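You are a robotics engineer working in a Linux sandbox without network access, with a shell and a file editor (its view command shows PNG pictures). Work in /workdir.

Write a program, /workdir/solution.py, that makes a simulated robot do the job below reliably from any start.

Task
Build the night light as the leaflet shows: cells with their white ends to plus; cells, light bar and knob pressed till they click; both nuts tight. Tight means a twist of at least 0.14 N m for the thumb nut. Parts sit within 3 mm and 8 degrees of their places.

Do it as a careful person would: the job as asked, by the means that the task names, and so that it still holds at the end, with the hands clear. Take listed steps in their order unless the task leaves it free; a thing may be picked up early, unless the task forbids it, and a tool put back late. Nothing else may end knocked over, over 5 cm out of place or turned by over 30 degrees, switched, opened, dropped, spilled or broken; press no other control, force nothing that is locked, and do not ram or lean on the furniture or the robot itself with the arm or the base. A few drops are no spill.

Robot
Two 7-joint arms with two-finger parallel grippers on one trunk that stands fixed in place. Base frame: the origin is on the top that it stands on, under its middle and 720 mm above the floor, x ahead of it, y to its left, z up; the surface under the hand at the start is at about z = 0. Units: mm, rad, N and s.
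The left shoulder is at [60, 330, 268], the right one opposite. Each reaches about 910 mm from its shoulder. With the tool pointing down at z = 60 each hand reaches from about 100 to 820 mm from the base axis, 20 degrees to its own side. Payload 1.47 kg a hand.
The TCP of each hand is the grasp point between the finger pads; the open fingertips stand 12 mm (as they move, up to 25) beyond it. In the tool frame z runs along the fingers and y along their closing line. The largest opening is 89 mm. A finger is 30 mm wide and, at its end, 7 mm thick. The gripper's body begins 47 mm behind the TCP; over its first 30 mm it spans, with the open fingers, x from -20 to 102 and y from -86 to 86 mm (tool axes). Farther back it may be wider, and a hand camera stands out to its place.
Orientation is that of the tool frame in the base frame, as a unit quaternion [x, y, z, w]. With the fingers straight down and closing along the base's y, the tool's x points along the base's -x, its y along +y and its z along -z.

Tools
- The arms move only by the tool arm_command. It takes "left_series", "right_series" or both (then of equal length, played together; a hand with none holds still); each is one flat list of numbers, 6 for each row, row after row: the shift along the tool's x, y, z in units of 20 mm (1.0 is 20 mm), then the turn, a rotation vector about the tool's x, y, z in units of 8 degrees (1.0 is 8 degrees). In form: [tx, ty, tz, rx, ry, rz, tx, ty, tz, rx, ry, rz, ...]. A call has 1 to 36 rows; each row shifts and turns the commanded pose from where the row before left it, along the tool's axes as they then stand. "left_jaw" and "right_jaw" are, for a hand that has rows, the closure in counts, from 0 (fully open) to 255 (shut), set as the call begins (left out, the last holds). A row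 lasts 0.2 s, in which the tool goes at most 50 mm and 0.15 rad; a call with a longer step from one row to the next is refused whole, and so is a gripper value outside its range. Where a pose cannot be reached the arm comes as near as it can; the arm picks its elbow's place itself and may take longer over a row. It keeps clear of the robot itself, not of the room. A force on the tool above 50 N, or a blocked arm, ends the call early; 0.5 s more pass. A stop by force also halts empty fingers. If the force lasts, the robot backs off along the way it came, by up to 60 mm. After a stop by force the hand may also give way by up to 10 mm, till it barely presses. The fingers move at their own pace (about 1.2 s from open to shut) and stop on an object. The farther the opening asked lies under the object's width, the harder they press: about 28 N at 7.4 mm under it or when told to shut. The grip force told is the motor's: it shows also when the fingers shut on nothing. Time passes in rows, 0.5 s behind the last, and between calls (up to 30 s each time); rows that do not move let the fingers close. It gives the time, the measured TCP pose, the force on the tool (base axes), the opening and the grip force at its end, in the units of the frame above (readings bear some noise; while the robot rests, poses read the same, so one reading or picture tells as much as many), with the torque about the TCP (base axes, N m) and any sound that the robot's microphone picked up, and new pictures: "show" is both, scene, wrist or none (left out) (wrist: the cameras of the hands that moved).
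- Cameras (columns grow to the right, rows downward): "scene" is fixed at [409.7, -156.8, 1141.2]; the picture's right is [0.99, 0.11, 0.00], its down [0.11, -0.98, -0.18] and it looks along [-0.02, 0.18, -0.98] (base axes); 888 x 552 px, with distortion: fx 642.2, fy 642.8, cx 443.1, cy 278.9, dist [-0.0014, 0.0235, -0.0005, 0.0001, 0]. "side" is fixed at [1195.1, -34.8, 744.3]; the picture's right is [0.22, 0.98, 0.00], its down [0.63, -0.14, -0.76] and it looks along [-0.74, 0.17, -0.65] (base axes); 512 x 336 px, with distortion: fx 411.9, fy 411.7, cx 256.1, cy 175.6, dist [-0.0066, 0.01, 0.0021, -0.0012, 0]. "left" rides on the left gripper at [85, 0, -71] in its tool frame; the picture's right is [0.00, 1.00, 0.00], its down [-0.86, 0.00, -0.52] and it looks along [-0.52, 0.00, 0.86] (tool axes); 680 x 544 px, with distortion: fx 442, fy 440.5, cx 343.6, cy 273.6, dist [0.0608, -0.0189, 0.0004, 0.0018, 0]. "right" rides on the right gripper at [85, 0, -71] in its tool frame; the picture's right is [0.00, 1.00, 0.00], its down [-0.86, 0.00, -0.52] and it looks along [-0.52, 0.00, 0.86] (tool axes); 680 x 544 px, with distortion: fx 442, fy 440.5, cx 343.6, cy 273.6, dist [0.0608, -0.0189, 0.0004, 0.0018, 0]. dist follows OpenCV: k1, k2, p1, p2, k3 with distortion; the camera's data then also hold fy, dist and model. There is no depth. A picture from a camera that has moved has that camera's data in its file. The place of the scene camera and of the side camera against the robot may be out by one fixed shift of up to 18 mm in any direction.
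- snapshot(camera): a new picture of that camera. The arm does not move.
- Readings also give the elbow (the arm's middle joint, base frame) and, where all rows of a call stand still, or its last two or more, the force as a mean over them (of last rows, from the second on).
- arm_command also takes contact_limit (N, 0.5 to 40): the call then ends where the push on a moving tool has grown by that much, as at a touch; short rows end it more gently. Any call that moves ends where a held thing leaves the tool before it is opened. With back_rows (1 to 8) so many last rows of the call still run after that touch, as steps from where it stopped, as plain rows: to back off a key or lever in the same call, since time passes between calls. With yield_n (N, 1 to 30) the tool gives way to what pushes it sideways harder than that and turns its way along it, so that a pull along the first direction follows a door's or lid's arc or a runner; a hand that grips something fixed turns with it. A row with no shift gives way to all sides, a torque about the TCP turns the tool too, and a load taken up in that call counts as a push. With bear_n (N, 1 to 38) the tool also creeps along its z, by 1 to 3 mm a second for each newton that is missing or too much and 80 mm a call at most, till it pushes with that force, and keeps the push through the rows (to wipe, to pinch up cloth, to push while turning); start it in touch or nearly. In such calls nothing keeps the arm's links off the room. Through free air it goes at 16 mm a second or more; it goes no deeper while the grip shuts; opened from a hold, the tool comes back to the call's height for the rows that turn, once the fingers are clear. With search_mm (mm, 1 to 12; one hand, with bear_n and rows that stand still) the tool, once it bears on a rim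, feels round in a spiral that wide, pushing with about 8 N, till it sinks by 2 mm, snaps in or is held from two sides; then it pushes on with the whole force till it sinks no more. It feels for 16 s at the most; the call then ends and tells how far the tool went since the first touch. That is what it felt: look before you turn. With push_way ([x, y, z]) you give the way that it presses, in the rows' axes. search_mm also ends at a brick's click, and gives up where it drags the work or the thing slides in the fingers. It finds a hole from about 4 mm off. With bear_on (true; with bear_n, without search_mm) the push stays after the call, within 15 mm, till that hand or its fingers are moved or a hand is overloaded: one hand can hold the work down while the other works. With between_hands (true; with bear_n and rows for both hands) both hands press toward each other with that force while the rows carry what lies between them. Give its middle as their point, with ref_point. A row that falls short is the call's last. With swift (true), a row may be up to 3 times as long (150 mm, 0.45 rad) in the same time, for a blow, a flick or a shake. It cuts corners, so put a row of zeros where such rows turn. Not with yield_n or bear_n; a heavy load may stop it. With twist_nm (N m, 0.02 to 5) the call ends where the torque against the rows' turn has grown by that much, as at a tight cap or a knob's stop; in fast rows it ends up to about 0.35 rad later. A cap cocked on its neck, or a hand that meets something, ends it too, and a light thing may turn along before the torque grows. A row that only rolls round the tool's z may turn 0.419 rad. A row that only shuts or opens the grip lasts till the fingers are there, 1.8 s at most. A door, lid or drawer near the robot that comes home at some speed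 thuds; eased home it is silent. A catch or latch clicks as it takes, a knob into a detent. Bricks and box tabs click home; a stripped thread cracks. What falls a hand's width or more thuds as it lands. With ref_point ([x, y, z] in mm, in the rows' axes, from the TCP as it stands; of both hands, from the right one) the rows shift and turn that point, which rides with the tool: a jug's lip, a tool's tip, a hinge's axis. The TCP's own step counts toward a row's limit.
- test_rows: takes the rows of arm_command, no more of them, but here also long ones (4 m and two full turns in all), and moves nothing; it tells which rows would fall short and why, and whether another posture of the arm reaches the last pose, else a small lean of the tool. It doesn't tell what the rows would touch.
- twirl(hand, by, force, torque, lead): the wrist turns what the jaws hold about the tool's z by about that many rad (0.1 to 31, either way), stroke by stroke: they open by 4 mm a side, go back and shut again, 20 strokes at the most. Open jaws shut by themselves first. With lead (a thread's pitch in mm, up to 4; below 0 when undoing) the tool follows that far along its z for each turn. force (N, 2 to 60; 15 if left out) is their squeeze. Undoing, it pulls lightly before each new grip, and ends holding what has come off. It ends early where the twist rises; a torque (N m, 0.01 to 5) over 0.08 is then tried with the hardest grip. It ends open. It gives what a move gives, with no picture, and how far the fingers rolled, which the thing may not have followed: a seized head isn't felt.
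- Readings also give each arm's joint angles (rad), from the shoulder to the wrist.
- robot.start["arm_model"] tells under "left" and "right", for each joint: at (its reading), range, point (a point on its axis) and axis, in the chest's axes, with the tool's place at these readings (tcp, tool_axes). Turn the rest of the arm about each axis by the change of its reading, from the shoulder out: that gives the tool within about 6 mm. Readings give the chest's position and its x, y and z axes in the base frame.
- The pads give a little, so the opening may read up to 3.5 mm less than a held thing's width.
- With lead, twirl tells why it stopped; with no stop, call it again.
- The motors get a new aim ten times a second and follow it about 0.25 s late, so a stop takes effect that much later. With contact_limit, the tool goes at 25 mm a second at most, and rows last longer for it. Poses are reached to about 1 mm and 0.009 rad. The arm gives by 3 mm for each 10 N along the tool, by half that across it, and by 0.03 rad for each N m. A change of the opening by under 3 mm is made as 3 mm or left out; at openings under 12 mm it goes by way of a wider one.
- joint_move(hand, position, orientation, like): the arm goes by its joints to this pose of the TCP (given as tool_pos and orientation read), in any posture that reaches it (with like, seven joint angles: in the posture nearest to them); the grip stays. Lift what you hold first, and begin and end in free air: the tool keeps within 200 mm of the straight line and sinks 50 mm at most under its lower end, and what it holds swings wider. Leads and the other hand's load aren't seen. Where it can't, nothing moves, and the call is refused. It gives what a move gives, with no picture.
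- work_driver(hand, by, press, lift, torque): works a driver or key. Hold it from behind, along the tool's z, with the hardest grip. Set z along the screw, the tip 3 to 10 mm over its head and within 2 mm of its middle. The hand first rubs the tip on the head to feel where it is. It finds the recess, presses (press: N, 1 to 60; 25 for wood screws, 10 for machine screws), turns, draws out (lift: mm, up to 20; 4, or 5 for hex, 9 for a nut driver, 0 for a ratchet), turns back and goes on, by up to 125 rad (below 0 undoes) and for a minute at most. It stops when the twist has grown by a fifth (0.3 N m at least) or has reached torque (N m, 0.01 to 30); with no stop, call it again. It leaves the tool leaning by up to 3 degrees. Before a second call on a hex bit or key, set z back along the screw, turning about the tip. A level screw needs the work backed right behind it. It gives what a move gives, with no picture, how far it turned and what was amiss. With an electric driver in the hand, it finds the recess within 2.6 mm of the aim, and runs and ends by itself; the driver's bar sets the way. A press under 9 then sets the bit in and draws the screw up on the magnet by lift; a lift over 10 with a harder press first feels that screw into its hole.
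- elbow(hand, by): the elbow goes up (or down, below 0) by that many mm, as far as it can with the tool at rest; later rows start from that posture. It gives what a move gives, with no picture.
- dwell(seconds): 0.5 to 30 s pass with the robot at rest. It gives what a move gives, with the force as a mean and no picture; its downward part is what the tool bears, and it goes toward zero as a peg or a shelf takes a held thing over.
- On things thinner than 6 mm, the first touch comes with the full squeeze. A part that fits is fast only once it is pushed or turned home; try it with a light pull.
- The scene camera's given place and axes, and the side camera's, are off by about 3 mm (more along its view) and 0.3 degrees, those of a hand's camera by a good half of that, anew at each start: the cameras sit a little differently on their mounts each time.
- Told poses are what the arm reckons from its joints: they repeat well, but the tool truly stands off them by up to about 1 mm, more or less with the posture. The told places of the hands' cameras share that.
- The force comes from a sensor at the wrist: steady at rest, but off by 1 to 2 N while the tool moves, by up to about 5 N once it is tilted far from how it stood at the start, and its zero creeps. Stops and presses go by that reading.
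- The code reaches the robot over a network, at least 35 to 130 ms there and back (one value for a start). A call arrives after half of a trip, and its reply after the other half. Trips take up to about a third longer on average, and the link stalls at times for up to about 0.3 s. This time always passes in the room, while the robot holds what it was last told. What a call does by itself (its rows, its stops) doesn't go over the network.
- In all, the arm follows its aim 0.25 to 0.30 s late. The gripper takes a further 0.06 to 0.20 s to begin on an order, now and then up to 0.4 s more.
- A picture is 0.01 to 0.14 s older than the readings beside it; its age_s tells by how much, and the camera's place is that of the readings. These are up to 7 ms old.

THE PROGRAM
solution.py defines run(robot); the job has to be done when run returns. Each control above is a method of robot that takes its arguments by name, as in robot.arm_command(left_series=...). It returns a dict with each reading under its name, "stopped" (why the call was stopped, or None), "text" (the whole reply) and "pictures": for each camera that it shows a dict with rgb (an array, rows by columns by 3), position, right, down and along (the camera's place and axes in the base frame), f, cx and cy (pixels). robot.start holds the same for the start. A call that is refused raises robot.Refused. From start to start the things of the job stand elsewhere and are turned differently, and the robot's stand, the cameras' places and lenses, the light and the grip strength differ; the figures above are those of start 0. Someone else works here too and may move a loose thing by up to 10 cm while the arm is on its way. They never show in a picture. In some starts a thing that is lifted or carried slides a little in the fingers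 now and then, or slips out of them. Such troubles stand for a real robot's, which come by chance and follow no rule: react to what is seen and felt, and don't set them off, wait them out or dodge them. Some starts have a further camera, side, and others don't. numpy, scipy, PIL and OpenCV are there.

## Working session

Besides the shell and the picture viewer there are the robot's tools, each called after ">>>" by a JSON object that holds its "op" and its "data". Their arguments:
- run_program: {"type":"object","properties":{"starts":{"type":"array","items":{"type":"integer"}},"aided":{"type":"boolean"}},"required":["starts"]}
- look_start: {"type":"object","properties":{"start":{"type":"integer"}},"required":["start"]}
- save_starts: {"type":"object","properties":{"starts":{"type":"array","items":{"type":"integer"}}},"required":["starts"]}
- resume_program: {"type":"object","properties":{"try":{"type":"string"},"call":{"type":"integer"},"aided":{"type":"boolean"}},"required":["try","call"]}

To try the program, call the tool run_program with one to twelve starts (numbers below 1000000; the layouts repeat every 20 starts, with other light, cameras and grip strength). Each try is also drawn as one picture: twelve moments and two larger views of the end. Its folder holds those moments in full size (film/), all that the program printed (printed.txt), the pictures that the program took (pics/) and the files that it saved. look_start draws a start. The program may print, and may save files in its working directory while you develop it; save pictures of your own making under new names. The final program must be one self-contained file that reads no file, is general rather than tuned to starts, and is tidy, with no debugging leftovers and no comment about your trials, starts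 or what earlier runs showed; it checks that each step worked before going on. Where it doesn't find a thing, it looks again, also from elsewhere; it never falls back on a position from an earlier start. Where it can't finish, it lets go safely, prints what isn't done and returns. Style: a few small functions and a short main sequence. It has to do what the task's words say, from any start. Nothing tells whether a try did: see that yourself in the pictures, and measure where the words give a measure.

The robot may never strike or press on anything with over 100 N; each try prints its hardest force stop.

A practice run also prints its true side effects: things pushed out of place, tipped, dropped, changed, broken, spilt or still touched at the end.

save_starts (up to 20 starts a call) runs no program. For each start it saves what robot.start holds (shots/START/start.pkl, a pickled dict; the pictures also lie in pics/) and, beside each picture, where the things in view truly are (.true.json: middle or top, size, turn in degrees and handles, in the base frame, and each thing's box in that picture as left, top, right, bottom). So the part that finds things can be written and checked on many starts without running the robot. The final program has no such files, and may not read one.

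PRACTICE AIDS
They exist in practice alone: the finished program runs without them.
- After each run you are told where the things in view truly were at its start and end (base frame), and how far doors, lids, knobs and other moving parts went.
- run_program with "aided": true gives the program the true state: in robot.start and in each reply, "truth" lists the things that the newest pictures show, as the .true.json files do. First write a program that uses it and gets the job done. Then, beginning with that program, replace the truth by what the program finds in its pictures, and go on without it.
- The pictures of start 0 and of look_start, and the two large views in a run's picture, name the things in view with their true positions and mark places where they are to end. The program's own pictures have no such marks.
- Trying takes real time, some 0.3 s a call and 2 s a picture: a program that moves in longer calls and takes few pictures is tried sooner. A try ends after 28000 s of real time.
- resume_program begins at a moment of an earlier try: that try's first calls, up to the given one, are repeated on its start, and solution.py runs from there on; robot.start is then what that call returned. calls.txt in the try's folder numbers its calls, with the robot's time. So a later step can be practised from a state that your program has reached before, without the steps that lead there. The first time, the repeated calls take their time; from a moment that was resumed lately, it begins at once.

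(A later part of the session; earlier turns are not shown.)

```bash
cd /workdir && ls && wc -l src/* && cat src/a_geom.py src/b_things.py
```

```text
dev
fk.sh
lg.sh
mk.sh
mont.py
pics
pr.sh
runs
shots
solution.py
src
start0
truth.py
v
   96 src/a_geom.py
  200 src/b_things.py
  221 src/c_vision.py
  160 src/d_arm.py
  225 src/e_bench.py
  309 src/f_steps.py
 1211 total
"""Builds the night light kit: cells, light bar, cover, thumb nuts, knob and the three panels.

Every thing is a set of coloured convex solids. The hand cameras find it by its colours and fit its edges; grasps and
paths are chosen clear of all solids; each part is measured again in the fingers before it is put in its place.
Frames are 4x4 matrices in the robot's base frame; units are mm, rad and N.
"""
from collections import namedtuple
from functools import lru_cache
from itertools import product

import cv2
import numpy as np
from numpy import pi
from numpy.linalg import inv, norm
from scipy.ndimage import binary_dilation, distance_transform_edt
from scipy.spatial import ConvexHull
from scipy.spatial.distance import cdist
from scipy.spatial.transform import Rotation


# ---------------------------------------------------------------------------------------------------------- geometry

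def pose(place=(0, 0, 0), turn=(0, 0, 0)):
    """The frame at a place, turned by a rotation vector."""
    frame = np.eye(4)
    frame[:3, :3], frame[:3, 3] = cv2.Rodrigues(np.array(turn, float))[0], place
    return frame


def turn_of(frame):
    return Rotation.from_matrix(frame[:3, :3]).as_rotvec()


def apply(frame, points):
    return np.asarray(points, float) @ frame[:3, :3].T + frame[:3, 3]


def moved(frame, shift=(0, 0, 0), turn=(0, 0, 0)):
    """The frame shifted, and turned about its own origin, in the base's axes."""
    return pose(frame[:3, 3] + shift, turn) @ pose(-frame[:3, 3]) @ frame


def raised(frame, height):
    return moved(frame, (0, 0, height))


def downward(place, yaw, tilt=0.0):
    """A tool frame with the fingers down and the camera on the side that yaw points to; tilt raises the camera."""
    return pose(place, (0, 0, yaw)) @ pose(turn=(pi, 0, 0)) @ pose(turn=(0, tilt, 0))


def yaw_of(frame):
    """The heading of the frame's x axis, for an upright frame and for a downward one."""
    return np.arctan2(-frame[0, 1] * np.sign(frame[2, 2]), frame[1, 1] * np.sign(frame[2, 2]))


def lean_of(frame):
    """The angle between the frame's z axis and straight up."""
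    return np.arccos(np.clip(frame[2, 2], -1, 1))


def levelled(frame, middle, axis):
    """The frame turned about its x or z axis (0 or 2) through the middle, till y is level and the third axis points up."""
    turns = [pose(middle, np.eye(3)[axis] * angle) @ pose(-middle) for angle in np.arange(0, 2 * pi, 0.02)]
    return frame @ max(turns, key=lambda turn: (frame @ turn)[2, 2 - axis])


def grid(*axes):
    return np.stack(np.meshgrid(*axes, indexing="ij"), -1).reshape(-1, len(axes))


def prism(outline, low, high):
    return np.array([(x, y, z) for x, y in outline for z in (low, high)], float)


def block(length, width, low, high, x=0, y=0):
    return prism(grid((-0.5, 0.5), (-0.5, 0.5)) * (length, width) + (x, y), low, high)


def circle(radius, x=0, y=0, sides=20):
    angles = np.arange(sides) * 2 * pi / sides
    return np.column_stack([x + radius * np.cos(angles), y + radius * np.sin(angles)])


def drum(radius, low, high, x=0, y=0, sides=20):
    return prism(circle(radius, x, y, sides), low, high)


def rounded(length, width, radius):
    corners = grid((-1, 1), (-1, 1)) * (length / 2 - radius, width / 2 - radius)
    return np.vstack([circle(radius, x, y, 8) for x, y in corners])


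def sheet(outline, back=-2, front=2):
    """A flat upright piece whose outline is given in x and z."""
    return prism(outline, back, front)[:, [0, 2, 1]]


# ------------------------------------------------------------------------------------------------------------ things

class Kind:
    """A shape made of convex solids, each with the shade that it shows (None where its outline is of no use).

    It is searched for by its slices (shades and planes) at about the height level. rests are the frames in which it may
    lie, seen from an upright one on the same spot; play tells how far its height and its lean may differ from those.
    """

    def __init__(self, name, solids, step, slices=(), level=0, rests=(np.eye(4),), play=(0.5, 1e-4)):
        self.name, self.step, self.slices, self.level, self.rests, self.play = name, step, slices, level, rests, play
        hulls = [ConvexHull(corners) for _, corners in solids]
        faces = [np.unique(hull.equations.round(5), axis=0) for hull in hulls]
        self.planes = np.array([np.resize(planes, (max(map(len, faces)), 4)) for planes in faces])
        self.shades = np.array([str(shade) for shade, _ in solids])
        self.corners = [hull.points[hull.vertices] for hull in hulls]
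        edges = [self.edge_points(hull) for hull in hulls]
        self.points, self.along, self.face_a, self.face_b = np.vstack(edges).transpose(1, 0, 2)
        self.point_shades = np.repeat(self.shades, [len(points) for points in edges])
        self.surface = np.vstack([self.points, *self.corners])
        self.middle, self.half = (self.surface.max(0) + self.surface.min(0)) / 2, np.ptp(self.surface, axis=0) / 2
        self.radius = norm(self.surface - self.middle, axis=1).max()

    def edge_points(self, hull):
        """Points along a solid's edges, each with its edge's direction and the normals of the faces that meet there."""
        rows = []
        for face, side in product(range(len(hull.simplices)), range(3)):
            other = hull.neighbors[face, side]
            normals = hull.equations[[face, other], :3]
            start, end = hull.points[np.delete(hull.simplices[face], side)]
            length = norm(end - start)
            if face < other and normals[0] @ normals[1] < 0.9999 and length > 0.5:
                count = max(1, round(length / self.step))
                rows += [(start + (end - start) * (n + 0.5) / count, (end - start) / length, *normals)
                         for n in range(count)]
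        return np.array(rows)

    def outside(self, points):
        """How far each point lies outside each solid (below 0 inside)."""
        return (np.tensordot(points, self.planes[..., :3], (1, 2)) + self.planes[..., 3]).max(-1)

    def crossed(self, eye, points, grown, which=slice(None)):
        """Whether the line from the eye to each point passes through one of the solids."""
        planes = self.planes[which]
        height = planes[..., :3] @ eye + planes[..., 3] - grown
        rate = np.tensordot(points - eye, planes[..., :3], (1, 2)) + 1e-9
        share = -height / rate
        enters, leaves = np.where(rate < 0, share, 0).max(-1), np.where(rate > 0, share, 1).min(-1)
        return ((enters > 0) & (enters < np.minimum(leaves, 1))).any(-1)


class Thing:
    """A kind at a frame."""

    def __init__(self, kind, frame=np.eye(4)):
        self.kind, self.frame = kind, frame

    @property
    def middle(self):
        return apply(self.frame, self.kind.middle)

    def local(self, points):
        return (points - self.frame[:3, 3]) @ self.frame[:3, :3]

    def room_to(self, other, limit):
        """How far it is from another thing, up to the limit (below 0 where they overlap)."""
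        if norm(self.middle - other.middle) < self.kind.radius + other.kind.radius + limit:
            for one, two in ((self, other), (other, self)):
                points = two.local(apply(one.frame, one.kind.surface))
                near = (abs(points - two.kind.middle) < two.kind.half + limit).all(1)
                limit = two.kind.outside(points[near]).min(initial=limit)
        return limit


def tipped(angles, headings, height):
    """Frames leant by the angles toward so many headings, about a point at that height."""
    return [pose((0, 0, height + 3), (0, 0, 2 * pi * n / headings)) @ pose(turn=(0, angle, 0)) @ pose((0, 0, -height))
            for angle in angles for n in range(headings)]


def flat(height):
    return pose((0, 0, height))


def panel(name, shade, pieces):
    solids = [(shade, sheet(piece)) for piece in [grid((-35, 35), (0, 8)), *pieces]]
    return Kind(name, solids, 3, [(shade, pose((0, 0, 40), (pi / 2, 0, 0)))], BOARD_TOP, play=(0.5, 0.02))


def peak(x, half, foot, top):
    return [(x - half, foot), (x + half, foot), (x, top)]


HALF_TURN = pose(turn=(0, 0, pi))
BOTH_WAYS = [np.eye(4), HALF_TURN]
ON_SIDE = [2, 0, 1]
BOARD_TOP = 10
STAND_PLACES = [(205, -90), (205, -5), (205, 80)]

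BOARD = Kind("board", [
    ("grey", block(600, 320, 0, BOARD_TOP)),
    ("white", block(130, 18, 10, 10.05, 0, -145)),
    *[("wood", block(7, 22, 10, 27, x, -20)) for x in (-262, -228, -180, -146)],
    *[("wood", block(8, 40, 10, 20, x, -100)) for x in (-250, -160)],
    *[(None, drum(4, 10, 22, x, 50, 8)) for x in (-245, -180)],
    *[("wood", block(60, 5, 10, 22, x, y + side)) for x, y in STAND_PLACES for side in (-4.8, 4.8)],
], 8, [("grey", flat(10))], 0, BOTH_WAYS)

LEAFLET = Kind("leaflet", [
    ("grey", prism([(-96, 0), (96, 0), (55, 267), (53, 267)], -210, 210)[:, ON_SIDE]),
], 10, [("grey", pose((0, -21.5, 133.5), (np.arctan2(267, 149), 0, 0)))])

BASE = Kind("base", [
    ("wood", prism(rounded(190, 94, 4), 0, 10)),
    ("dark", block(116, 12.9, 10, 13, 0, 18)),
    *[("dark", block(12.4, 16, 10, 30, x, 18)) for x in (-64, 64)],
    (None, block(6, 12, 10, 28, 0, 18)),
    *[(None, block(6, 20, 10, 22, x, 18)) for x in (-46.5, -12.5, 12.5, 46.5)],
    *[(None, drum(2.5, 10, 58, x, 18, 8)) for x in (-84, 84)],
    ("white", drum(6.8, 10, 14, 0, -30)),
    (None, drum(3, 13, 22, 0, -30, 8)),
    *[("white", block(8.9, 2.05, 10.1, 10.2, x, 1)) for x in (-46.5, -12.5, 12.5, 46.5)],
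    *[("white", block(2.05, 8.9, 10.1, 10.2, x, 1)) for x in (-12.5, 46.5)],
], 3, [("wood", flat(10)), ("dark", flat(14))], BOARD_TOP, BOTH_WAYS)

COVER = Kind("cover", [
    ("wood", np.vstack([prism(rounded(190, 59, 2.5), 0, 36), prism(rounded(190, 52, 2.5), 36, 38)])),
    *[("dark", block(70.4, 4.3, 37.95, 38.05, 0, y)) for y in (-15, 0, 15)],
    *[("dark", drum(3.15, 37.95, 38.05, x, 0, 12)) for x in (-84, 84)],
], 3, [("wood", flat(38)), ("dark", flat(38))], BOARD_TOP, play=(0.5, 0.01))

BAR = Kind("light bar", [
    ("white", block(139.7, 35.8, 6.7, 13)),
    *[(None, block(4, 4, 0, 7, x)) for x in (-64, 64)],
    *[("yellow", block(4.4, 4.4, 13, 14.8, x, y)) for x, y in grid(np.arange(-36, 37, 12), (-13, 0, 13))],
], 3, [("white", flat(13))], 10, [np.eye(4), *tipped([0.3], 4, 10)], (8, 0.3))

CELL = Kind("cell", [
    ("green", drum(6.8, -24.4, 12.2, 0, 6.9, 16)[:, ON_SIDE]),
    ("white", drum(7.0, 12.2, 24.4, 0, 6.9, 16)[:, ON_SIDE]),
], 2, [("green", flat(7)), ("white", flat(7))], 6, [np.eye(4), *tipped([0.25], 2, 7)], (8, 0.3))

KNOB = Kind("knob", [
    ("dark", np.vstack([drum(10.5, 0, 15.3), drum(9.2, 15.3, 16.3)])),
    ("black", drum(3.3, -0.05, 0.05, sides=12)),
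], 2, [("dark", flat(8))], 8, [np.eye(4), *tipped([0.6], 4, 8), *tipped([pi / 2], 8, 8)], (5, 0.25))

NUT = Kind("thumb nut", [
    (None, np.vstack([drum(11, 5, 13.4), drum(10, 13.4, 14)])),
    ("yellow", drum(11.3, 13.3, 13.4)),
    ("yellow", drum(10.3, 4.9, 5)),
    (None, drum(7, 0, 5, sides=10)),
    ("dark", drum(3.05, 13.95, 14.05, sides=12)),
], 2, [("yellow", flat(13.35))], 20, [pose((0, 0, 12)), np.eye(4)], (3, 0.02))

PANELS = [
    panel("forest panel", "green", [grid((-50, 50), (8, 27)), *[peak(x, 11, 27, top) for x, top in (
        (-35, 50), (-13.5, 56), (13.5, 56), (35, 50))]]),
    panel("mountain panel", "blue", [grid((-50, 50), (8, 43)), peak(0, 26, 43, 83), *[
        [(50 * side, 43), (30.5 * side, 65), (8 * side, 43)] for side in (-1, 1)]]),
    panel("sun panel", "yellow", [np.vstack([grid((-50, 50), (8,)), circle(50, 0, 66, 48)])]),
]

CLEARING = Kind("clearing", [(None, drum(45, BOARD_TOP + 5, 40))], 10)
UNSEEN = Kind("unseen", [(None, block(800, 1200, 0, 270, 515))], 20)
TABLE = Kind("table", [(None, block(4000, 4000, -100, 0))], 4000)
STAND = Kind("robot", [(None, drum(radius, 0, top, x, y, 12)) for radius, top, x, y in (
    (66, 10, 60, -330), (66, 10, 60, 330), (52, 170, 60, -330), (52, 170, 60, 330), (42, 140, 0, 0), (18, 700, 0, 0))], 10)
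BERTH = Kind("berth", [(None, drum(74, 15, 260, 60, y, 16)) for y in (-330, 330)], 10)


def tip_reach(gap):
    """How far the fingertips stand beyond the TCP at this opening."""
    return np.sqrt(55 ** 2 - ((gap - 17.5) / 2) ** 2) - 29.7


def mirrored(solids):
    return [(shade, corners * (1, side, 1)) for shade, corners in solids for side in (-1, 1)]


OPEN = 88.9
OPEN_FINGERS = Kind("fingers", mirrored([
    ("dark", sheet(rounded(29.5, 34, 2.9) + (0, -5.5), 44.45, 46.4)),
    ("dark", sheet(rounded(31.2, 44, 2.9) + (0, -9.5), 46.15, 51.55)),
    ("dark", block(15.8, 6, -48, 1.2, 0, 55.25)),
]), 1.5)


@lru_cache(None)
def hand_kind(gap):
    """The gripper and its camera at this opening, in the tool frame."""
    tip, half = tip_reach(gap), gap / 2
    finger = np.vstack([sheet(rounded(31, 39, 3) + (0, tip - 19.3), half, half + 7),
                        block(16, 14, tip - 11, tip - 11, 0, half + 7), block(20, 20, tip - 62, tip - 55, 0, half + 22)])
    knuckles = block(32, half + 42, -90, tip - 58, 0, half / 2 + 21)
    body = [block(58, 100, -160, -47, 8.5), block(72, 36, -105, -53, 66), block(40, 80, -125, -83, -38),
            drum(50, -260, -160, sides=12)]
    return Kind("hand", mirrored([("dark", finger), (None, knuckles)]) + [(None, corners) for corners in body], 3)
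```

```bash
cd /workdir && cat src/c_vision.py
```

```text
# ------------------------------------------------------------------------------------------------------------ vision

WORK_AREA = (50, 760), (-450, 450)
SHADES = {  # each is higher on a thing of that colour than around it
    "white": lambda r, g, b: np.minimum(np.minimum(r, g), b),
    "dark": lambda r, g, b: -(r + g + b) / 3,
    "black": lambda r, g, b: -(r + g + b),
    "grey": lambda r, g, b: b - r,
    "blue": lambda r, g, b: b - r,
    "wood": lambda r, g, b: r - (g + b) / 2,
    "green": lambda r, g, b: g - r,
    "yellow": lambda r, g, b: 0.6 * (r + g - b),
}


class View:
    """A picture of a hand's camera, with the camera's frame and the hand that shows in it."""

    def __init__(self, picture, frame, hand):
        self.rgb, self.frame, self.hand, self.shades = picture["rgb"], frame, hand, {}
        self.focus = picture["f"]
        self.lens = np.array([[picture["f"], 0, picture["cx"]], [0, picture["fy"], picture["cy"]], [0, 0, 1]])
        self.distortion = np.array(picture["dist"], float)

    @property
    def eye(self):
        return self.frame[:3, 3]

    def move(self, correction):
        self.frame, self.hand = correction @ self.frame, [Thing(part.kind, correction @ part.frame) for part in self.hand]

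    def shade(self, name):
        """The picture in one shade, freed of distortion."""
        if name not in self.shades:
            image = cv2.GaussianBlur(SHADES[name](*cv2.split(self.rgb.astype(np.float32))), (0, 0), 0.6)
            maps = cv2.initUndistortRectifyMap(self.lens, self.distortion, None, self.lens, image.shape[::-1], 5)
            self.shades[name] = cv2.remap(image, *maps, cv2.INTER_CUBIC, borderValue=np.nan)
        return self.shades[name]

    def project(self, points):
        """The pixels of points, and their depths."""
        scaled = (points - self.eye) @ self.frame[:3, :3] @ self.lens.T
        return scaled[..., :2] / np.maximum(scaled[..., 2:], 1), scaled[..., 2]

    def shows(self, points, border=0):
        pixels, depths = self.project(points)
        return (depths > 20) & ((pixels > border) & (pixels < np.array(self.rgb.shape[1::-1]) - border)).all(-1)


def sample(image, pixels):
    return cv2.remap(image, pixels.astype(np.float32), None, cv2.INTER_LINEAR, borderValue=np.nan)


def in_line(view, thing, other):
    """Whether the other thing may cover this one in the view, or show right behind it."""
    rays = np.array([thing.middle, other.middle]) - view.eye
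    ranges = norm(rays, axis=1)
    widths = np.arcsin(np.minimum(np.array([thing.kind.radius, other.kind.radius]) / ranges, 1))
    return widths[1] > 1.5 or np.arccos(np.clip(rays[0] @ rays[1] / ranges.prod(), -1, 1)) < widths.sum()


def outline(view, thing, others):
    """The thing's edge points that stand out in the view, with the outward normal across the line of sight at each."""
    kind, eye = thing.kind, thing.local(view.eye)
    rays = kind.points - eye
    on_rim = ((kind.face_a * rays).sum(1) > 0) != ((kind.face_b * rays).sum(1) > 0)
    index = np.flatnonzero(on_rim & (kind.point_shades != "None") & view.shows(apply(thing.frame, kind.points), 12))
    rays = rays[index] / norm(rays[index], axis=1)[:, None]
    normals = np.cross(rays, kind.along[index])
    lengthwise = norm(normals, axis=1)
    normals *= (np.sign((normals * (kind.face_a + kind.face_b)[index]).sum(1)) / (lengthwise + 1e-9))[:, None]
    points, rays, normals = apply(thing.frame, kind.points[index]), *(np.array([rays, normals]) @ thing.frame[:3, :3].T)
    clear, shades = lengthwise > 0.3, kind.point_shades[index]
    for other in [thing, *(other for other in others if in_line(view, thing, other))]:
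        eye, grown = other.local(view.eye), 1 if other in view.hand else -0.3
        clear &= ~other.kind.crossed(eye, other.local(points - 2 * rays), grown)
        for shade in set(shades) & set(other.kind.shades):
            chosen = shades == shade
            behind = other.local((points + 1.2 * normals + 150 * rays)[chosen])
            clear[chosen] &= ~other.kind.crossed(eye, behind, 0, other.kind.shades == shade)
    return index[clear], points[clear], normals[clear]


def find_edges(view, thing, others, reach):
    """For each outline point, the plane through the eye and the nearest edge of its shade, within reach mm.

    Rows hold the point in the thing's frame, the plane, the edge's strength (0 to 1) and the size of a pixel there.
    """
    index, points, normals = outline(view, thing, others)
    if not len(index):
        return np.zeros((0, 9))
    pixels, depths = view.project(points)
    across = (normals @ view.frame[:3, :3])[:, :2]
    across /= norm(across, axis=1)[:, None]
    span = max(2.0, reach * view.focus / np.median(depths))
    offsets = np.arange(-np.ceil(span) - 1.5, np.ceil(span) + 1.6, 0.5)
    profiles, shades = np.zeros((len(index), len(offsets))), thing.kind.point_shades[index]
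    for shade in set(shades):
        chosen = shades == shade
        profiles[chosen] = sample(view.shade(shade), pixels[chosen, None] + offsets[:, None] * across[chosen, None])
    falls, offsets = np.nan_to_num(profiles[:, :-4] - profiles[:, 4:]), offsets[2:-2]
    peaks = falls[:, 1:-1] * (falls[:, 1:-1] >= np.maximum(falls[:, :-2], falls[:, 2:]))
    best = 1 + (peaks * np.exp(-0.5 * (offsets[1:-1] / span) ** 2)).argmax(1)
    before, fall, after = np.take_along_axis(falls, best[:, None] + (-1, 0, 1), 1).T
    offset = offsets[best] + 0.5 * np.clip((before - after) / np.minimum(2 * (before - 2 * fall + after), -1e-6), -1, 1)
    strength = np.clip((fall - 3) / 12, 0, 1) * (fall >= np.maximum(before, after))
    lines = np.column_stack([across, -(across * pixels).sum(1) - offset]) @ view.lens @ view.frame[:3, :3].T
    lines /= norm(lines, axis=1)[:, None]
    return np.column_stack([thing.kind.points[index], lines, -lines @ view.eye, strength, depths / view.focus])


def stiffness(shifts, turns, frame=np.eye(4)):
    """The weight of a belief about a frame, from how far it may be off along and about the axes of a frame."""
    axes = np.kron(np.eye(2), frame[:3, :3])
    return axes @ np.diag(1 / np.square([*shifts, *turns])) @ axes.T


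def fit(kind, guess, belief, views, others, reaches=(3, 1.5, 0.8)):
    """The frame near the guess at which the kind's outline lies on edges, and the share of the outline that does."""
    frame = guess
    for reach in reaches:
        edges = np.vstack([find_edges(view, Thing(kind, frame), [*others, *view.hand], reach) for view in views])
        normals, strength, noise = edges[:, 3:6], edges[:, 7], np.hypot(0.6 * edges[:, 8], 0.2)
        for _ in range(4):
            points = apply(frame, edges[:, :3])
            misses = (points * normals).sum(1) + edges[:, 6]
            weights = strength / (1 + (misses / np.maximum(reach / 2, noise)) ** 2) ** 2 / (3 * noise) ** 2
            rates = np.hstack([normals, np.cross(points - frame[:3, 3], normals)])
            drift = np.r_[(frame - guess)[:3, 3], turn_of(frame @ inv(guess))]
            step = np.linalg.solve(belief + rates.T * weights @ rates, -belief @ drift - rates.T @ (weights * misses))
            frame = moved(frame, step[:3], step[3:])
    return frame, (strength * np.exp(-0.25 * (misses / noise) ** 2)).sum() / (len(edges) + 5)


def mask_of(view, kind, others):
    """An image that is NaN where the view shows the robot, or a known thing that could be taken for the kind."""
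    mask = np.zeros(view.rgb.shape[:2], np.float32)
    for other in [*others, *view.hand]:
        for shade, corners in zip(other.kind.shades, other.kind.corners):
            pixels, depths = view.project(apply(other.frame, corners))
            if depths.min() > 5 and (shade == kind.slices[0][0] or other.kind.name in ("hand", "leaflet", "robot")):
                hull = cv2.convexHull(np.int32(pixels))
                cv2.polylines(cv2.fillConvexPoly(mask, hull, np.nan), [hull], True, np.nan, 5)
    return mask


def contrast_pairs(kind, shade, plane):
    """Pairs of points in a plane through the kind, one just inside and one just outside its solids of that shade."""
    span = np.arange(-1.6 * kind.radius - 10, 1.6 * kind.radius + 10, kind.step)
    points = apply(plane, grid(span, span, [0]))
    inside = (kind.outside(points)[:, kind.shades == shade].min(1) < 0.1).reshape(len(span), -1)
    depths, nearest = distance_transform_edt(binary_dilation(inside), return_indices=True)
    points, chosen = points.reshape(len(span), -1, 3), inside & (depths < 4.5)
    return np.random.default_rng(0).permutation(np.stack([points[chosen], points[tuple(nearest)][chosen]], 1))[:60]


def likely_places(kind, views, others, count):
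    """The upright frames at which the kind's outline shows the most contrast, the best first."""
    step, masks = kind.step, [mask_of(view, kind, others) for view in views]
    border = int(1.6 * kind.radius / step) + 8
    xs, ys = (np.arange(low - border * step, high + border * step, step) for low, high in WORK_AREA)

    @lru_cache(None)
    def layer(shade, height):
        places = grid(xs, ys, [height]).reshape(len(xs), len(ys), 3)
        seen = np.array([sample(view.shade(shade) + mask, view.project(places)[0]) for view, mask in zip(views, masks)])
        mean = cv2.divide(np.nansum(seen, 0), np.isfinite(seen).sum(0, np.float32))
        return np.maximum(mean, np.nanpercentile(mean, 90)) if kind is KNOB else mean

    def shifted(shade, point):
        row, column, level = np.round(point / (step, step, 2 * step)).astype(int) + (border, border, 0)
        return layer(shade, 2 * step * level)[row:row + len(xs) - 2 * border, column:column + len(ys) - 2 * border]

    yaws = np.linspace(0, 2 * pi, 1 if kind in (KNOB, NUT) else 48, endpoint=False)
    scores = np.zeros((len(yaws), len(xs) - 2 * border, len(ys) - 2 * border), np.float32)
    for shade, plane in kind.slices:
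        pairs = contrast_pairs(kind, shade, plane)
        for score, yaw in zip(scores, yaws):
            for inner, outer in apply(pose((0, 0, kind.level), (0, 0, yaw)), pairs):
                score += cv2.patchNaNs(shifted(shade, inner) - shifted(shade, outer), 0).clip(-40, 40) / len(pairs)
    best, found = scores.max(0), []
    for board in (other for other in others if other.kind is BOARD):
        places = board.local(grid(xs[border:-border], ys[border:-border], [0]))
        best[(abs(places[:, :2]) > BOARD.half[:2] + 200).any(1).reshape(best.shape)] = -99
    for _ in range(count):
        row, column = np.unravel_index(best.argmax(), best.shape)
        found.append(pose((xs[row + border], ys[column + border], 0), (0, 0, yaws[scores[:, row, column].argmax()])))
        cv2.circle(best, (int(column), int(row)), 4, -99, -1)
    return found


def settle(kind, guesses, views, others, reaches):
    """The best fit from these guesses, as a thing, and its support. The first guess is trusted a little more."""
    belief = stiffness((20, 20, kind.play[0]), (kind.play[1], kind.play[1], 0.3))
    fits = [fit(kind, guess, belief, views, others, reaches) for guess in guesses]
    frame, support = fits[np.argmax([support + 0.03 * (n == 0) for n, (_, support) in enumerate(fits)])]
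    thing = Thing(kind, frame)
    return thing, support * all(norm(thing.middle - other.middle) > 10 for other in others if other.kind is kind)


def search(kind, views, others):
    """Things of this kind that the views seem to show, each with its support, the best first."""
    found, boards = [], [other for other in others if other.kind is BOARD]
    for place in likely_places(kind, views, others, 6):
        on_board = any(BOARD.outside(board.local(place[None, :3, 3]))[0, 0] < 1 for board in boards)
        if kind in (COVER, *PANELS) and place[:3, 0] @ boards[0].frame[:3, 0] < 0:
            place = place @ HALF_TURN
        guesses = [raised(place, BOARD_TOP * on_board) @ rest for rest in kind.rests]
        found.append(settle(kind, guesses, views, others, (2 * kind.step, kind.step, 2, 1)))
    return sorted(found, key=lambda pair: -pair[1])


def align(views, board, others):
    """Shifts each view so that all agree on where the board is."""
    belief = stiffness((3, 3, 0.01), (1e-4, 1e-4, 0.003))
    seen = [fit(BOARD, board.frame, belief, [view], others, (8, 5, 3, 2))[0] for view in views]
    board.frame = moved(board.frame, np.mean([frame - board.frame for frame in seen], 0)[:3, 3])
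    for view, frame in zip(views, seen):
        view.move(board.frame @ inv(frame))
```

```bash
cd /workdir && cat src/d_arm.py src/e_bench.py
```

```text
# -------------------------------------------------------------------------------------------------------------- arms

CAMERA = pose((85, 0, -70.5), (0, -0.5433, 0)) @ pose(turn=(0, 0, pi / 2))
JOINT_GIVE = 1e-3 / np.array([1500, 1500, 1000, 1000, 1000, 800, 800])
TOOL_GIVE = np.diag([0.15, 0.15, 0.3])
ROW_UNITS = np.repeat([20, np.radians(8)], 3)
STILL = np.zeros(6)
LINK_RADIUS = 55


class Trouble(Exception):
    """A step did not work out."""


class Arm:
    """An arm with its gripper and camera. aim is the pose that it was last told; grasp, the held part's in the tool."""

    def __init__(self, robot, side):
        self.robot, self.side, self.inward = robot, side, 1 if side == "right" else -1
        self.model = {key: np.array(value, float) for key, value in robot.start["arm_model"][side].items()}
        self.chest = pose(robot.start["chest position"])
        self.shoulder = apply(self.chest, self.model["point"][0])
        self.flange = pose(self.model["tcp"], Rotation.from_matrix(self.model["tool_axes"].T).as_rotvec())
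        self.camera, self.clicks, self.zero = CAMERA, 0, np.zeros(3)
        self.held = self.grasp = self.taken_at = None
        self.read(robot.start)
        self.aim = self.tool

    def chain(self, joints):
        """The joints' points and axes, and the tool's frame, at these angles."""
        frame, points, axes = self.chest, [], []
        for point, axis, angle in zip(self.model["point"], self.model["axis"], joints - self.model["at"]):
            points.append(apply(frame, point))
            axes.append(frame[:3, :3] @ axis)
            frame = frame @ pose(point, axis * angle) @ pose(-point)
        return np.array(points), np.array(axes), frame @ self.flange

    def rough_joints(self, goal, swing):
        """Joint angles that roughly point the arm at the goal, with the shoulder swung inward by so much."""
        offset = goal[:3, 3] - 250 * goal[:3, 2] - self.shoulder
        bearing = np.arctan2(offset[1], offset[0])
        return np.array([self.inward * bearing + swing, 0.2, -swing, 2, 0, 1, self.inward * (bearing - yaw_of(goal))])

    def solve(self, goal, like):
        """The joint angles that reach the goal, like the given ones and with the same first angle, or None."""
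        joints = like.copy()
        for _ in range(25):
            points, axes, tool = self.chain(joints)
            error = np.r_[(goal - tool)[:3, 3] / 300, turn_of(goal @ inv(tool))]
            if norm(error) < 1e-3:
                joints[6] = (joints[6] + pi) % (2 * pi) - pi
                low, high = self.model["range"].T
                return joints if (joints > low + 0.12).all() and (joints < high - 0.12).all() and joints[3] > 0.7 else None
            rates = np.hstack([np.cross(axes, tool[:3, 3] - points) / 300, axes])[1:]
            step = np.linalg.solve(rates @ rates.T + 1e-3 * np.eye(6), rates @ error)
            joints[1:] += step / max(1, norm(step) / 0.7)
        return None

    def links(self, joints):
        """The middles of balls of LINK_RADIUS that cover the arm from the shoulder to the wrist."""
        points, axes, _ = self.chain(joints)
        shoulder, elbow, wrist = points[[1, 3, 5]]
        housing = shoulder + 70 * self.inward * axes[1]
        return np.vstack([np.linspace(housing, points[2], 5), np.linspace(elbow, wrist, 6),
                          *(points[n] + np.outer((-45, 45), axes[n]) for n in (3, 5))])

    def hand(self, tool, gap=None):
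        """The gripper, and what it holds, with the tool at this frame."""
        held = [Thing(self.held.kind, tool @ self.grasp)] if self.held else []
        return [Thing(hand_kind(round(self.gap if gap is None else gap)), tool), *held]

    def read(self, reply):
        """Takes in a reply, and tells whether the call was stopped."""
        turn = Rotation.from_quat(reply[self.side + "_orientation"]).as_rotvec()
        self.reply, self.tool = reply, pose(reply[self.side + "_tool_pos"], turn)
        self.joints, self.force, self.moment, self.gap = (
            np.array(reply[self.side + key]) for key in ("_joint angles", "_ft_force", "_moment", "_finger_gap"))
        self.gap, self.clicks = float(self.gap), self.clicks + reply["text"].count("snap")
        if reply["stopped"]:
            self.aim = self.tool
        if self.held and "left the tool" in str(reply["stopped"]):
            lost, self.held = self.held, None
            lost.frame = raised(self.tool @ self.grasp, (self.taken_at - self.tool)[2, 3])
            raise Trouble(f"the {lost.kind.name} slipped out of the fingers")
        return bool(reply["stopped"])

    def send(self, rows, gap=None, **options):
        """Plays rows of shifts in mm and turns in rad."""
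        if gap is not None:
            options[self.side + "_jaw"] = round(255 * (1 - min(gap / OPEN, 1)))
        series = (np.array(rows) / ROW_UNITS).ravel().tolist()
        return any(self.read(self.robot.arm_command(**{self.side + "_series": series[n:n + 216]}, **options))
                   for n in range(0, len(series), 216))

    def move(self, goal, step=10, **options):
        """Moves the tool straight to the goal, so many mm a row, and tells whether it was stopped."""
        change, self.aim = inv(self.aim) @ goal, goal
        count = int(max(norm(change[:3, 3]) / step, norm(turn_of(change)) / 0.1)) + 1
        shift, turn = change[:3, 3] / count, turn_of(change) / count
        return self.send([np.r_[apply(pose(turn=-n * turn), shift), turn] for n in range(count)] + [STILL], **options)

    def swing(self, joints, goal):
        """Goes by the joints to the goal, in that posture or else straight, and tells whether it was stopped."""
        place, orientation = goal[:3, 3].tolist(), Rotation.from_matrix(goal[:3, :3]).as_quat().tolist()
        try:
            reply = self.robot.joint_move(hand=self.side, position=place, orientation=orientation, like=joints.tolist())
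        except self.robot.Refused:
            return self.move(goal)
        self.aim = goal
        return self.read(reply)

    def look(self):
        self.send([STILL], show="wrist")
        picture = self.reply["pictures"][self.side]
        axes = np.column_stack([picture[key] for key in ("right", "down", "along")]) @ CAMERA[:3, :3].T
        self.tool = pose(self.tool[:3, 3], Rotation.from_matrix(axes).as_rotvec())
        return View(picture, self.tool @ self.camera, self.hand(self.tool))

    def grip(self, gap):
        self.send([STILL], gap)

    def reach(self, goal):
        """Moves to a goal close by through free air, and takes out what the arm lags behind."""
        self.move(goal)
        for _ in range(3):
            miss = (goal - self.tool)[:3, 3]
            if norm(miss) > 4:
                raise Trouble("the arm fell short")
            if norm(miss[:2]) > 0.45:
                self.move(moved(self.aim, 0.7 * miss))
        self.zero = self.force

    def touch(self, shift):
        """Moves slowly by the shift, and tells whether the tool met something."""
        return self.move(moved(self.aim, shift), 2, contact_limit=4)

    def push(self, force):
        """Bears straight down with this force, allowing for how the arm gives."""
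        points, axes, tool = self.chain(self.joints)
        rates = np.cross(axes, tool[:3, 3] - points)
        give = rates.T * JOINT_GIVE @ rates + tool[:3, :3] @ TOOL_GIVE @ tool[:3, :3].T
        self.move(moved(self.aim, give @ (self.force - self.zero - (0, 0, force))), 1.5)

    def roll(self, angle, step=0.4, pitch=0, **options):
        """Turns the tool about its own axis, as a thread of that pitch would, and tells whether it was stopped."""
        count, advance = int(abs(angle) / step) + 1, (0, 0, pitch * angle / (2 * pi))
        self.aim = self.aim @ pose(advance, (0, 0, angle))
        return self.send([np.r_[advance, 0, 0, angle] / count] * count, **options)

    def calibrate(self, views):
        """Corrects the camera's place on the hand from where the open fingers show in these views."""
        tools = [view.hand[0].frame for view in views]
        for view, tool in zip(views, tools):
            view.frame, view.hand = CAMERA, []
        fingers, _ = fit(OPEN_FINGERS, np.eye(4), stiffness((3, 3, 3), (1e-5,) * 3), views, [], (5, 4, 3, 2, 1, 0.6))
        self.camera = moved(CAMERA, -fingers[:3, 3])
        for view, tool in zip(views, tools):
            view.frame, view.hand = tool @ self.camera, self.hand(tool)


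# ------------------------------------------------------------------------------------------------------------- bench

SURE, LIKELY = 0.6, 0.45
SURVEY_TURNS = (0, 0.5, -0.5)
SURVEY_SPOTS = [(230, 130, 430), (520, 150, 380)]
LOOSE = [COVER, *PANELS, BAR, NUT, NUT, CELL, CELL, KNOB]


class Bench:
    """The two arms, the things known to be on the table, and those among them that are built together."""

    def __init__(self, robot):
        self.arms, self.out = [Arm(robot, "right"), Arm(robot, "left")], None
        self.things, self.built = [Thing(TABLE), Thing(STAND), Thing(BERTH), Thing(UNSEEN)], []
        self.setbacks, self.dice = 0, np.random.default_rng(0)

    def whim(self):
        """A random cost that grows with the setbacks, so that what failed is not tried the same way again."""
        return self.dice.random() * min(self.setbacks, 3)

    def others(self, *things):
        """The things on the table but these."""
        return [thing for thing in self.things if thing not in (*things, *(arm.held for arm in self.arms))]

    def loose(self, kind):
        return [thing for thing in self.others(*self.built[1:]) if thing.kind is kind]

    def room(self, parts, limit, *ignored):
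        """How far the parts are from the things on the table, up to the limit."""
        for part, thing in product(parts, self.others(*ignored)):
            limit = part.room_to(thing, limit)
        return limit

    def link_room(self, arm, joints):
        """How far the arm's links are from the tall things."""
        tall = [apply(thing.frame, thing.kind.surface) for thing in self.things
                if thing.kind in (STAND, LEAFLET, UNSEEN)]
        return cdist(arm.links(joints), np.vstack(tall)).min() - LINK_RADIUS

    def posture(self, arm, tool):
        """Joint angles that reach the tool frame with the links clear, or None."""
        best, most = None, 8
        for swing in (0, 0.3, 0.6, 0.9, 1.2, -0.3, -0.6):
            joints = arm.solve(tool, arm.rough_joints(tool, swing))
            room = -1 if joints is None else self.link_room(arm, joints)
            if room > most:
                best, most = joints, room
            if most > 35 or (best is None and joints is None and swing > 0):
                break
        return best

    def strain(self, arm, tool, lift=90):
        """The cost of reaching the tool frame: for a stretched or folded elbow, a wound-up wrist and near obstacles."""
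        joints = self.posture(arm, tool)
        if joints is None or arm.solve(raised(tool, lift), joints) is None:
            return np.inf
        cramped = max(0, 35 - self.link_room(arm, joints))
        return 5 * max(0, 1.5 - joints[3]) + 10 * max(0, joints[3] - 2.8) + abs(joints[6]) / 5 + cramped / 6

    def is_clear(self, arm, start, end, margins):
        for joints in np.linspace(start, end, int(abs(end - start).max() / 0.06) + 3)[1:-1]:
            hand = arm.hand(arm.chain(joints)[2])
            if self.room(hand, margins[0]) < margins[0] or self.link_room(arm, joints) < margins[1]:
                return False
        return True

    def route(self, arm, goal):
        """Postures that lead to the goal clear of everything: up, across and down."""
        ends = [arm.joints, self.posture(arm, goal)]
        if ends[1] is None:
            raise Trouble("a pose is out of reach")
        margins = (min(self.room(arm.hand(arm.chain(joints)[2]), 15) for joints in ends) - 2,
                   min(20, *(self.link_room(arm, joints) for joints in ends)) - 3)
        floor = 100 if norm((goal - arm.tool)[:2, 3]) > 80 else 0
        lifts = [np.maximum((0, 40, 90, 160, 240, 330), floor - frame[2, 3]) for frame in (arm.tool, goal)]
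        stops = [[arm.solve(raised(frame, lift), joints) if lift else joints for lift in heights]
                 for frame, joints, heights in zip((arm.tool, goal), ends, lifts)]
        for first, second in sorted(product(range(6), repeat=2), key=sum):
            route = [ends[0], stops[0][first], stops[1][second], ends[1]]
            if all(joints is not None for joints in route) and all(
                    self.is_clear(arm, route[n], route[n + 1], margins) for n in (1, 0, 2)):
                return route
        raise Trouble("no clear way was found")

    def follow(self, arm, goal):
        route = self.route(arm, goal)
        steps = [joints for start, end in zip(route, route[1:]) if start is not end
                 for joints in np.linspace(start, end, int(abs(end - start)[:6].max() / 0.8) + 2)[1:]]
        for joints in steps:
            if arm.swing(joints, goal if joints is steps[-1] else arm.chain(joints)[2]):
                raise Trouble("the arm was stopped on its way")

    def park(self, arm):
        self.follow(arm, downward((260, -470 * arm.inward, 420), -0.6 * arm.inward))
        self.out = None

    def travel(self, arm, goal):
        """Takes the tool to the goal, with the other arm out of the way."""
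        if self.out not in (None, arm):
            self.park(self.out)
        self.out = arm
        self.follow(arm, goal)

    def survey(self, turn=0.0):
        """Views of the whole table from high up, by the cameras of the empty hands."""
        views = []
        for arm in (arm for arm in self.arms if not arm.held):
            own = []
            for x, y, z in SURVEY_SPOTS:
                self.travel(arm, downward((x + 40 * abs(turn), -y * arm.inward, z), turn * arm.inward, 0.54))
                if arm.gap < OPEN - 1:
                    arm.grip(OPEN)
                own.append(arm.look())
            if arm.camera is CAMERA:
                arm.calibrate(own)
            views += own
        return views

    def take_stock(self):
        """Finds the board, the leaflet and all parts, and looks closer at the parts that are in doubt."""
        for arm in self.arms:
            arm.move(raised(arm.tool, max(0, 380 - arm.tool[2, 3])), 30)
        self.park(self.arms[1])
        views, supports, fixtures = [], {}, self.things[:-1]
        for turn in SURVEY_TURNS:
            views += self.survey(turn)
            self.board, support = search(BOARD, views, fixtures)[0]
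            if support > LIKELY - 0.1:
                break
        else:
            raise Trouble("the board was not found")
        align(views, self.board, fixtures)
        self.things = [*fixtures, self.board]
        for kind in (LEAFLET, BASE, *LOOSE):
            thing, supports[thing] = search(kind, views, self.things)[0]
            self.things.append(thing)
        self.built = self.loose(BASE)
        for thing, support in supports.items():
            if thing.kind is BASE or (thing.kind in LOOSE and support < SURE):
                self.locate(thing)

    def viewpoint(self, thing, earlier):
        """The best arm and tool frame for a close look at the thing, from another side than the earlier views."""
        options = []
        for arm, extra, tilt, yaw in product(self.arms, (0, 70, 150), (0, -0.3, 0.3), np.arange(12) * pi / 6):
            distance = 150 + thing.kind.radius + extra
            tool = downward(thing.middle, yaw, tilt) @ pose(-apply(CAMERA, (0, 0, distance)))
            alike = max([0, *(-view.frame[:3, 0] @ -tool[:3, 1] for view in earlier)])
            cost = extra / 70 + 2 * abs(tilt) + 6 * alike + 2 * (arm is not self.out) + norm(turn_of(inv(arm.tool) @ tool)) / 3
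            cost += self.whim()
            options += [] if arm.held else [(cost, arm, tool)]
        best = (99, None, None)
        for cost, arm, tool in sorted(options, key=lambda option: option[0]):
            if cost < best[0] and self.room(arm.hand(tool), 20) >= 20:
                eye, points = apply(tool, CAMERA[:3, 3]), apply(thing.frame, thing.kind.surface[::7])
                hidden = np.any([other.kind.crossed(other.local(eye), other.local(points), -1)
                                 for other in self.others(thing, *self.built)], 0)
                best = min(best, (cost + 6 * hidden.mean() + self.strain(arm, tool, 50) / 2, arm, tool), key=lambda option: option[0])
        if best[1] is None:
            raise Trouble(f"the {thing.kind.name} cannot be looked at")
        return best[1:]

    def look_at(self, thing, views):
        arm, tool = self.viewpoint(thing, views)
        self.travel(arm, tool)
        return [*views, arm.look()]

    def on_base(self, thing):
        return (abs(self.built[0].local(thing.middle)[:2]) < BASE.half[:2]).all() and thing.kind in (BASE, *LOOSE)

    def shift(self, thing, frame):
        """Notes that the thing is at this frame. All that is on the base goes along with what is built."""
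        change = frame @ inv(thing.frame)
        for part in list(filter(self.on_base, self.others())) if thing in self.built else [thing]:
            part.frame = change @ part.frame

    def refit(self, thing, views, guesses=(), reaches=(5, 3, 1.5, 0.8)):
        """Measures the thing anew, and tells whether the views show it."""
        found, support = settle(thing.kind, [thing.frame, *guesses], views, self.others(thing), reaches)
        if thing.kind in (CELL, KNOB, NUT):
            found.frame = levelled(found.frame, thing.kind.middle, 0 if thing.kind is CELL else 2)
        if support > LIKELY:
            self.shift(thing, found.frame)
        return support > LIKELY

    def measure(self, thing):
        """Looks at the thing and its neighbours from two sides or more; returns the views, and whether they show it."""
        views = self.look_at(thing, self.look_at(thing, []))
        for other in self.others(thing, *self.built[1:]):
            if other.kind in (BOARD, BASE, BAR, CELL, KNOB) and other.room_to(thing, 30) < 30:
                self.refit(other, views)
        seen = self.refit(thing, views, rest_guesses(thing))
        if seen and thing.kind in (KNOB, NUT) and lean_of(thing.frame) > 0.25:
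            views = self.look_at(thing, self.look_at(thing, views))
            seen = self.refit(thing, views, rest_guesses(thing))
        return views, seen

    def locate(self, thing):
        """Measures the thing; where it is not seen, searches for it nearby and then all over the table."""
        views, seen = self.measure(thing)
        if not seen and thing not in self.built and self.on_base(thing):
            self.locate(self.built[0])
            views, seen = self.measure(thing)
        for turn in () if seen else (None, *SURVEY_TURNS[::-1]):
            views, tried = views if turn is None else self.survey(turn), []
            others = self.others(thing, *(self.built if thing in self.built else ()))
            for found, support in search(thing.kind, views, others):
                if support > LIKELY - 0.1 and all(norm(found.middle - place) > 15 for place in tried):
                    tried.append(found.middle)
                    self.shift(thing, found.frame)
                    if self.measure(thing)[1]:
                        return
        if not seen:
            raise Trouble(f"the {thing.kind.name} was not found")


def rest_guesses(thing):
    """Other ways in which the thing may lie on its spot."""
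    if thing.kind not in (CELL, KNOB, NUT, BAR):
        return []
    heading = yaw_of(thing.frame)
    rests = [pose(turn=(0, 0, heading + flip)) @ rest for rest in thing.kind.rests for flip in (0, pi)[:1 + (thing.kind is CELL)]]
    return [moved(rest, thing.middle - apply(rest, thing.kind.middle)) for rest in rests]
```

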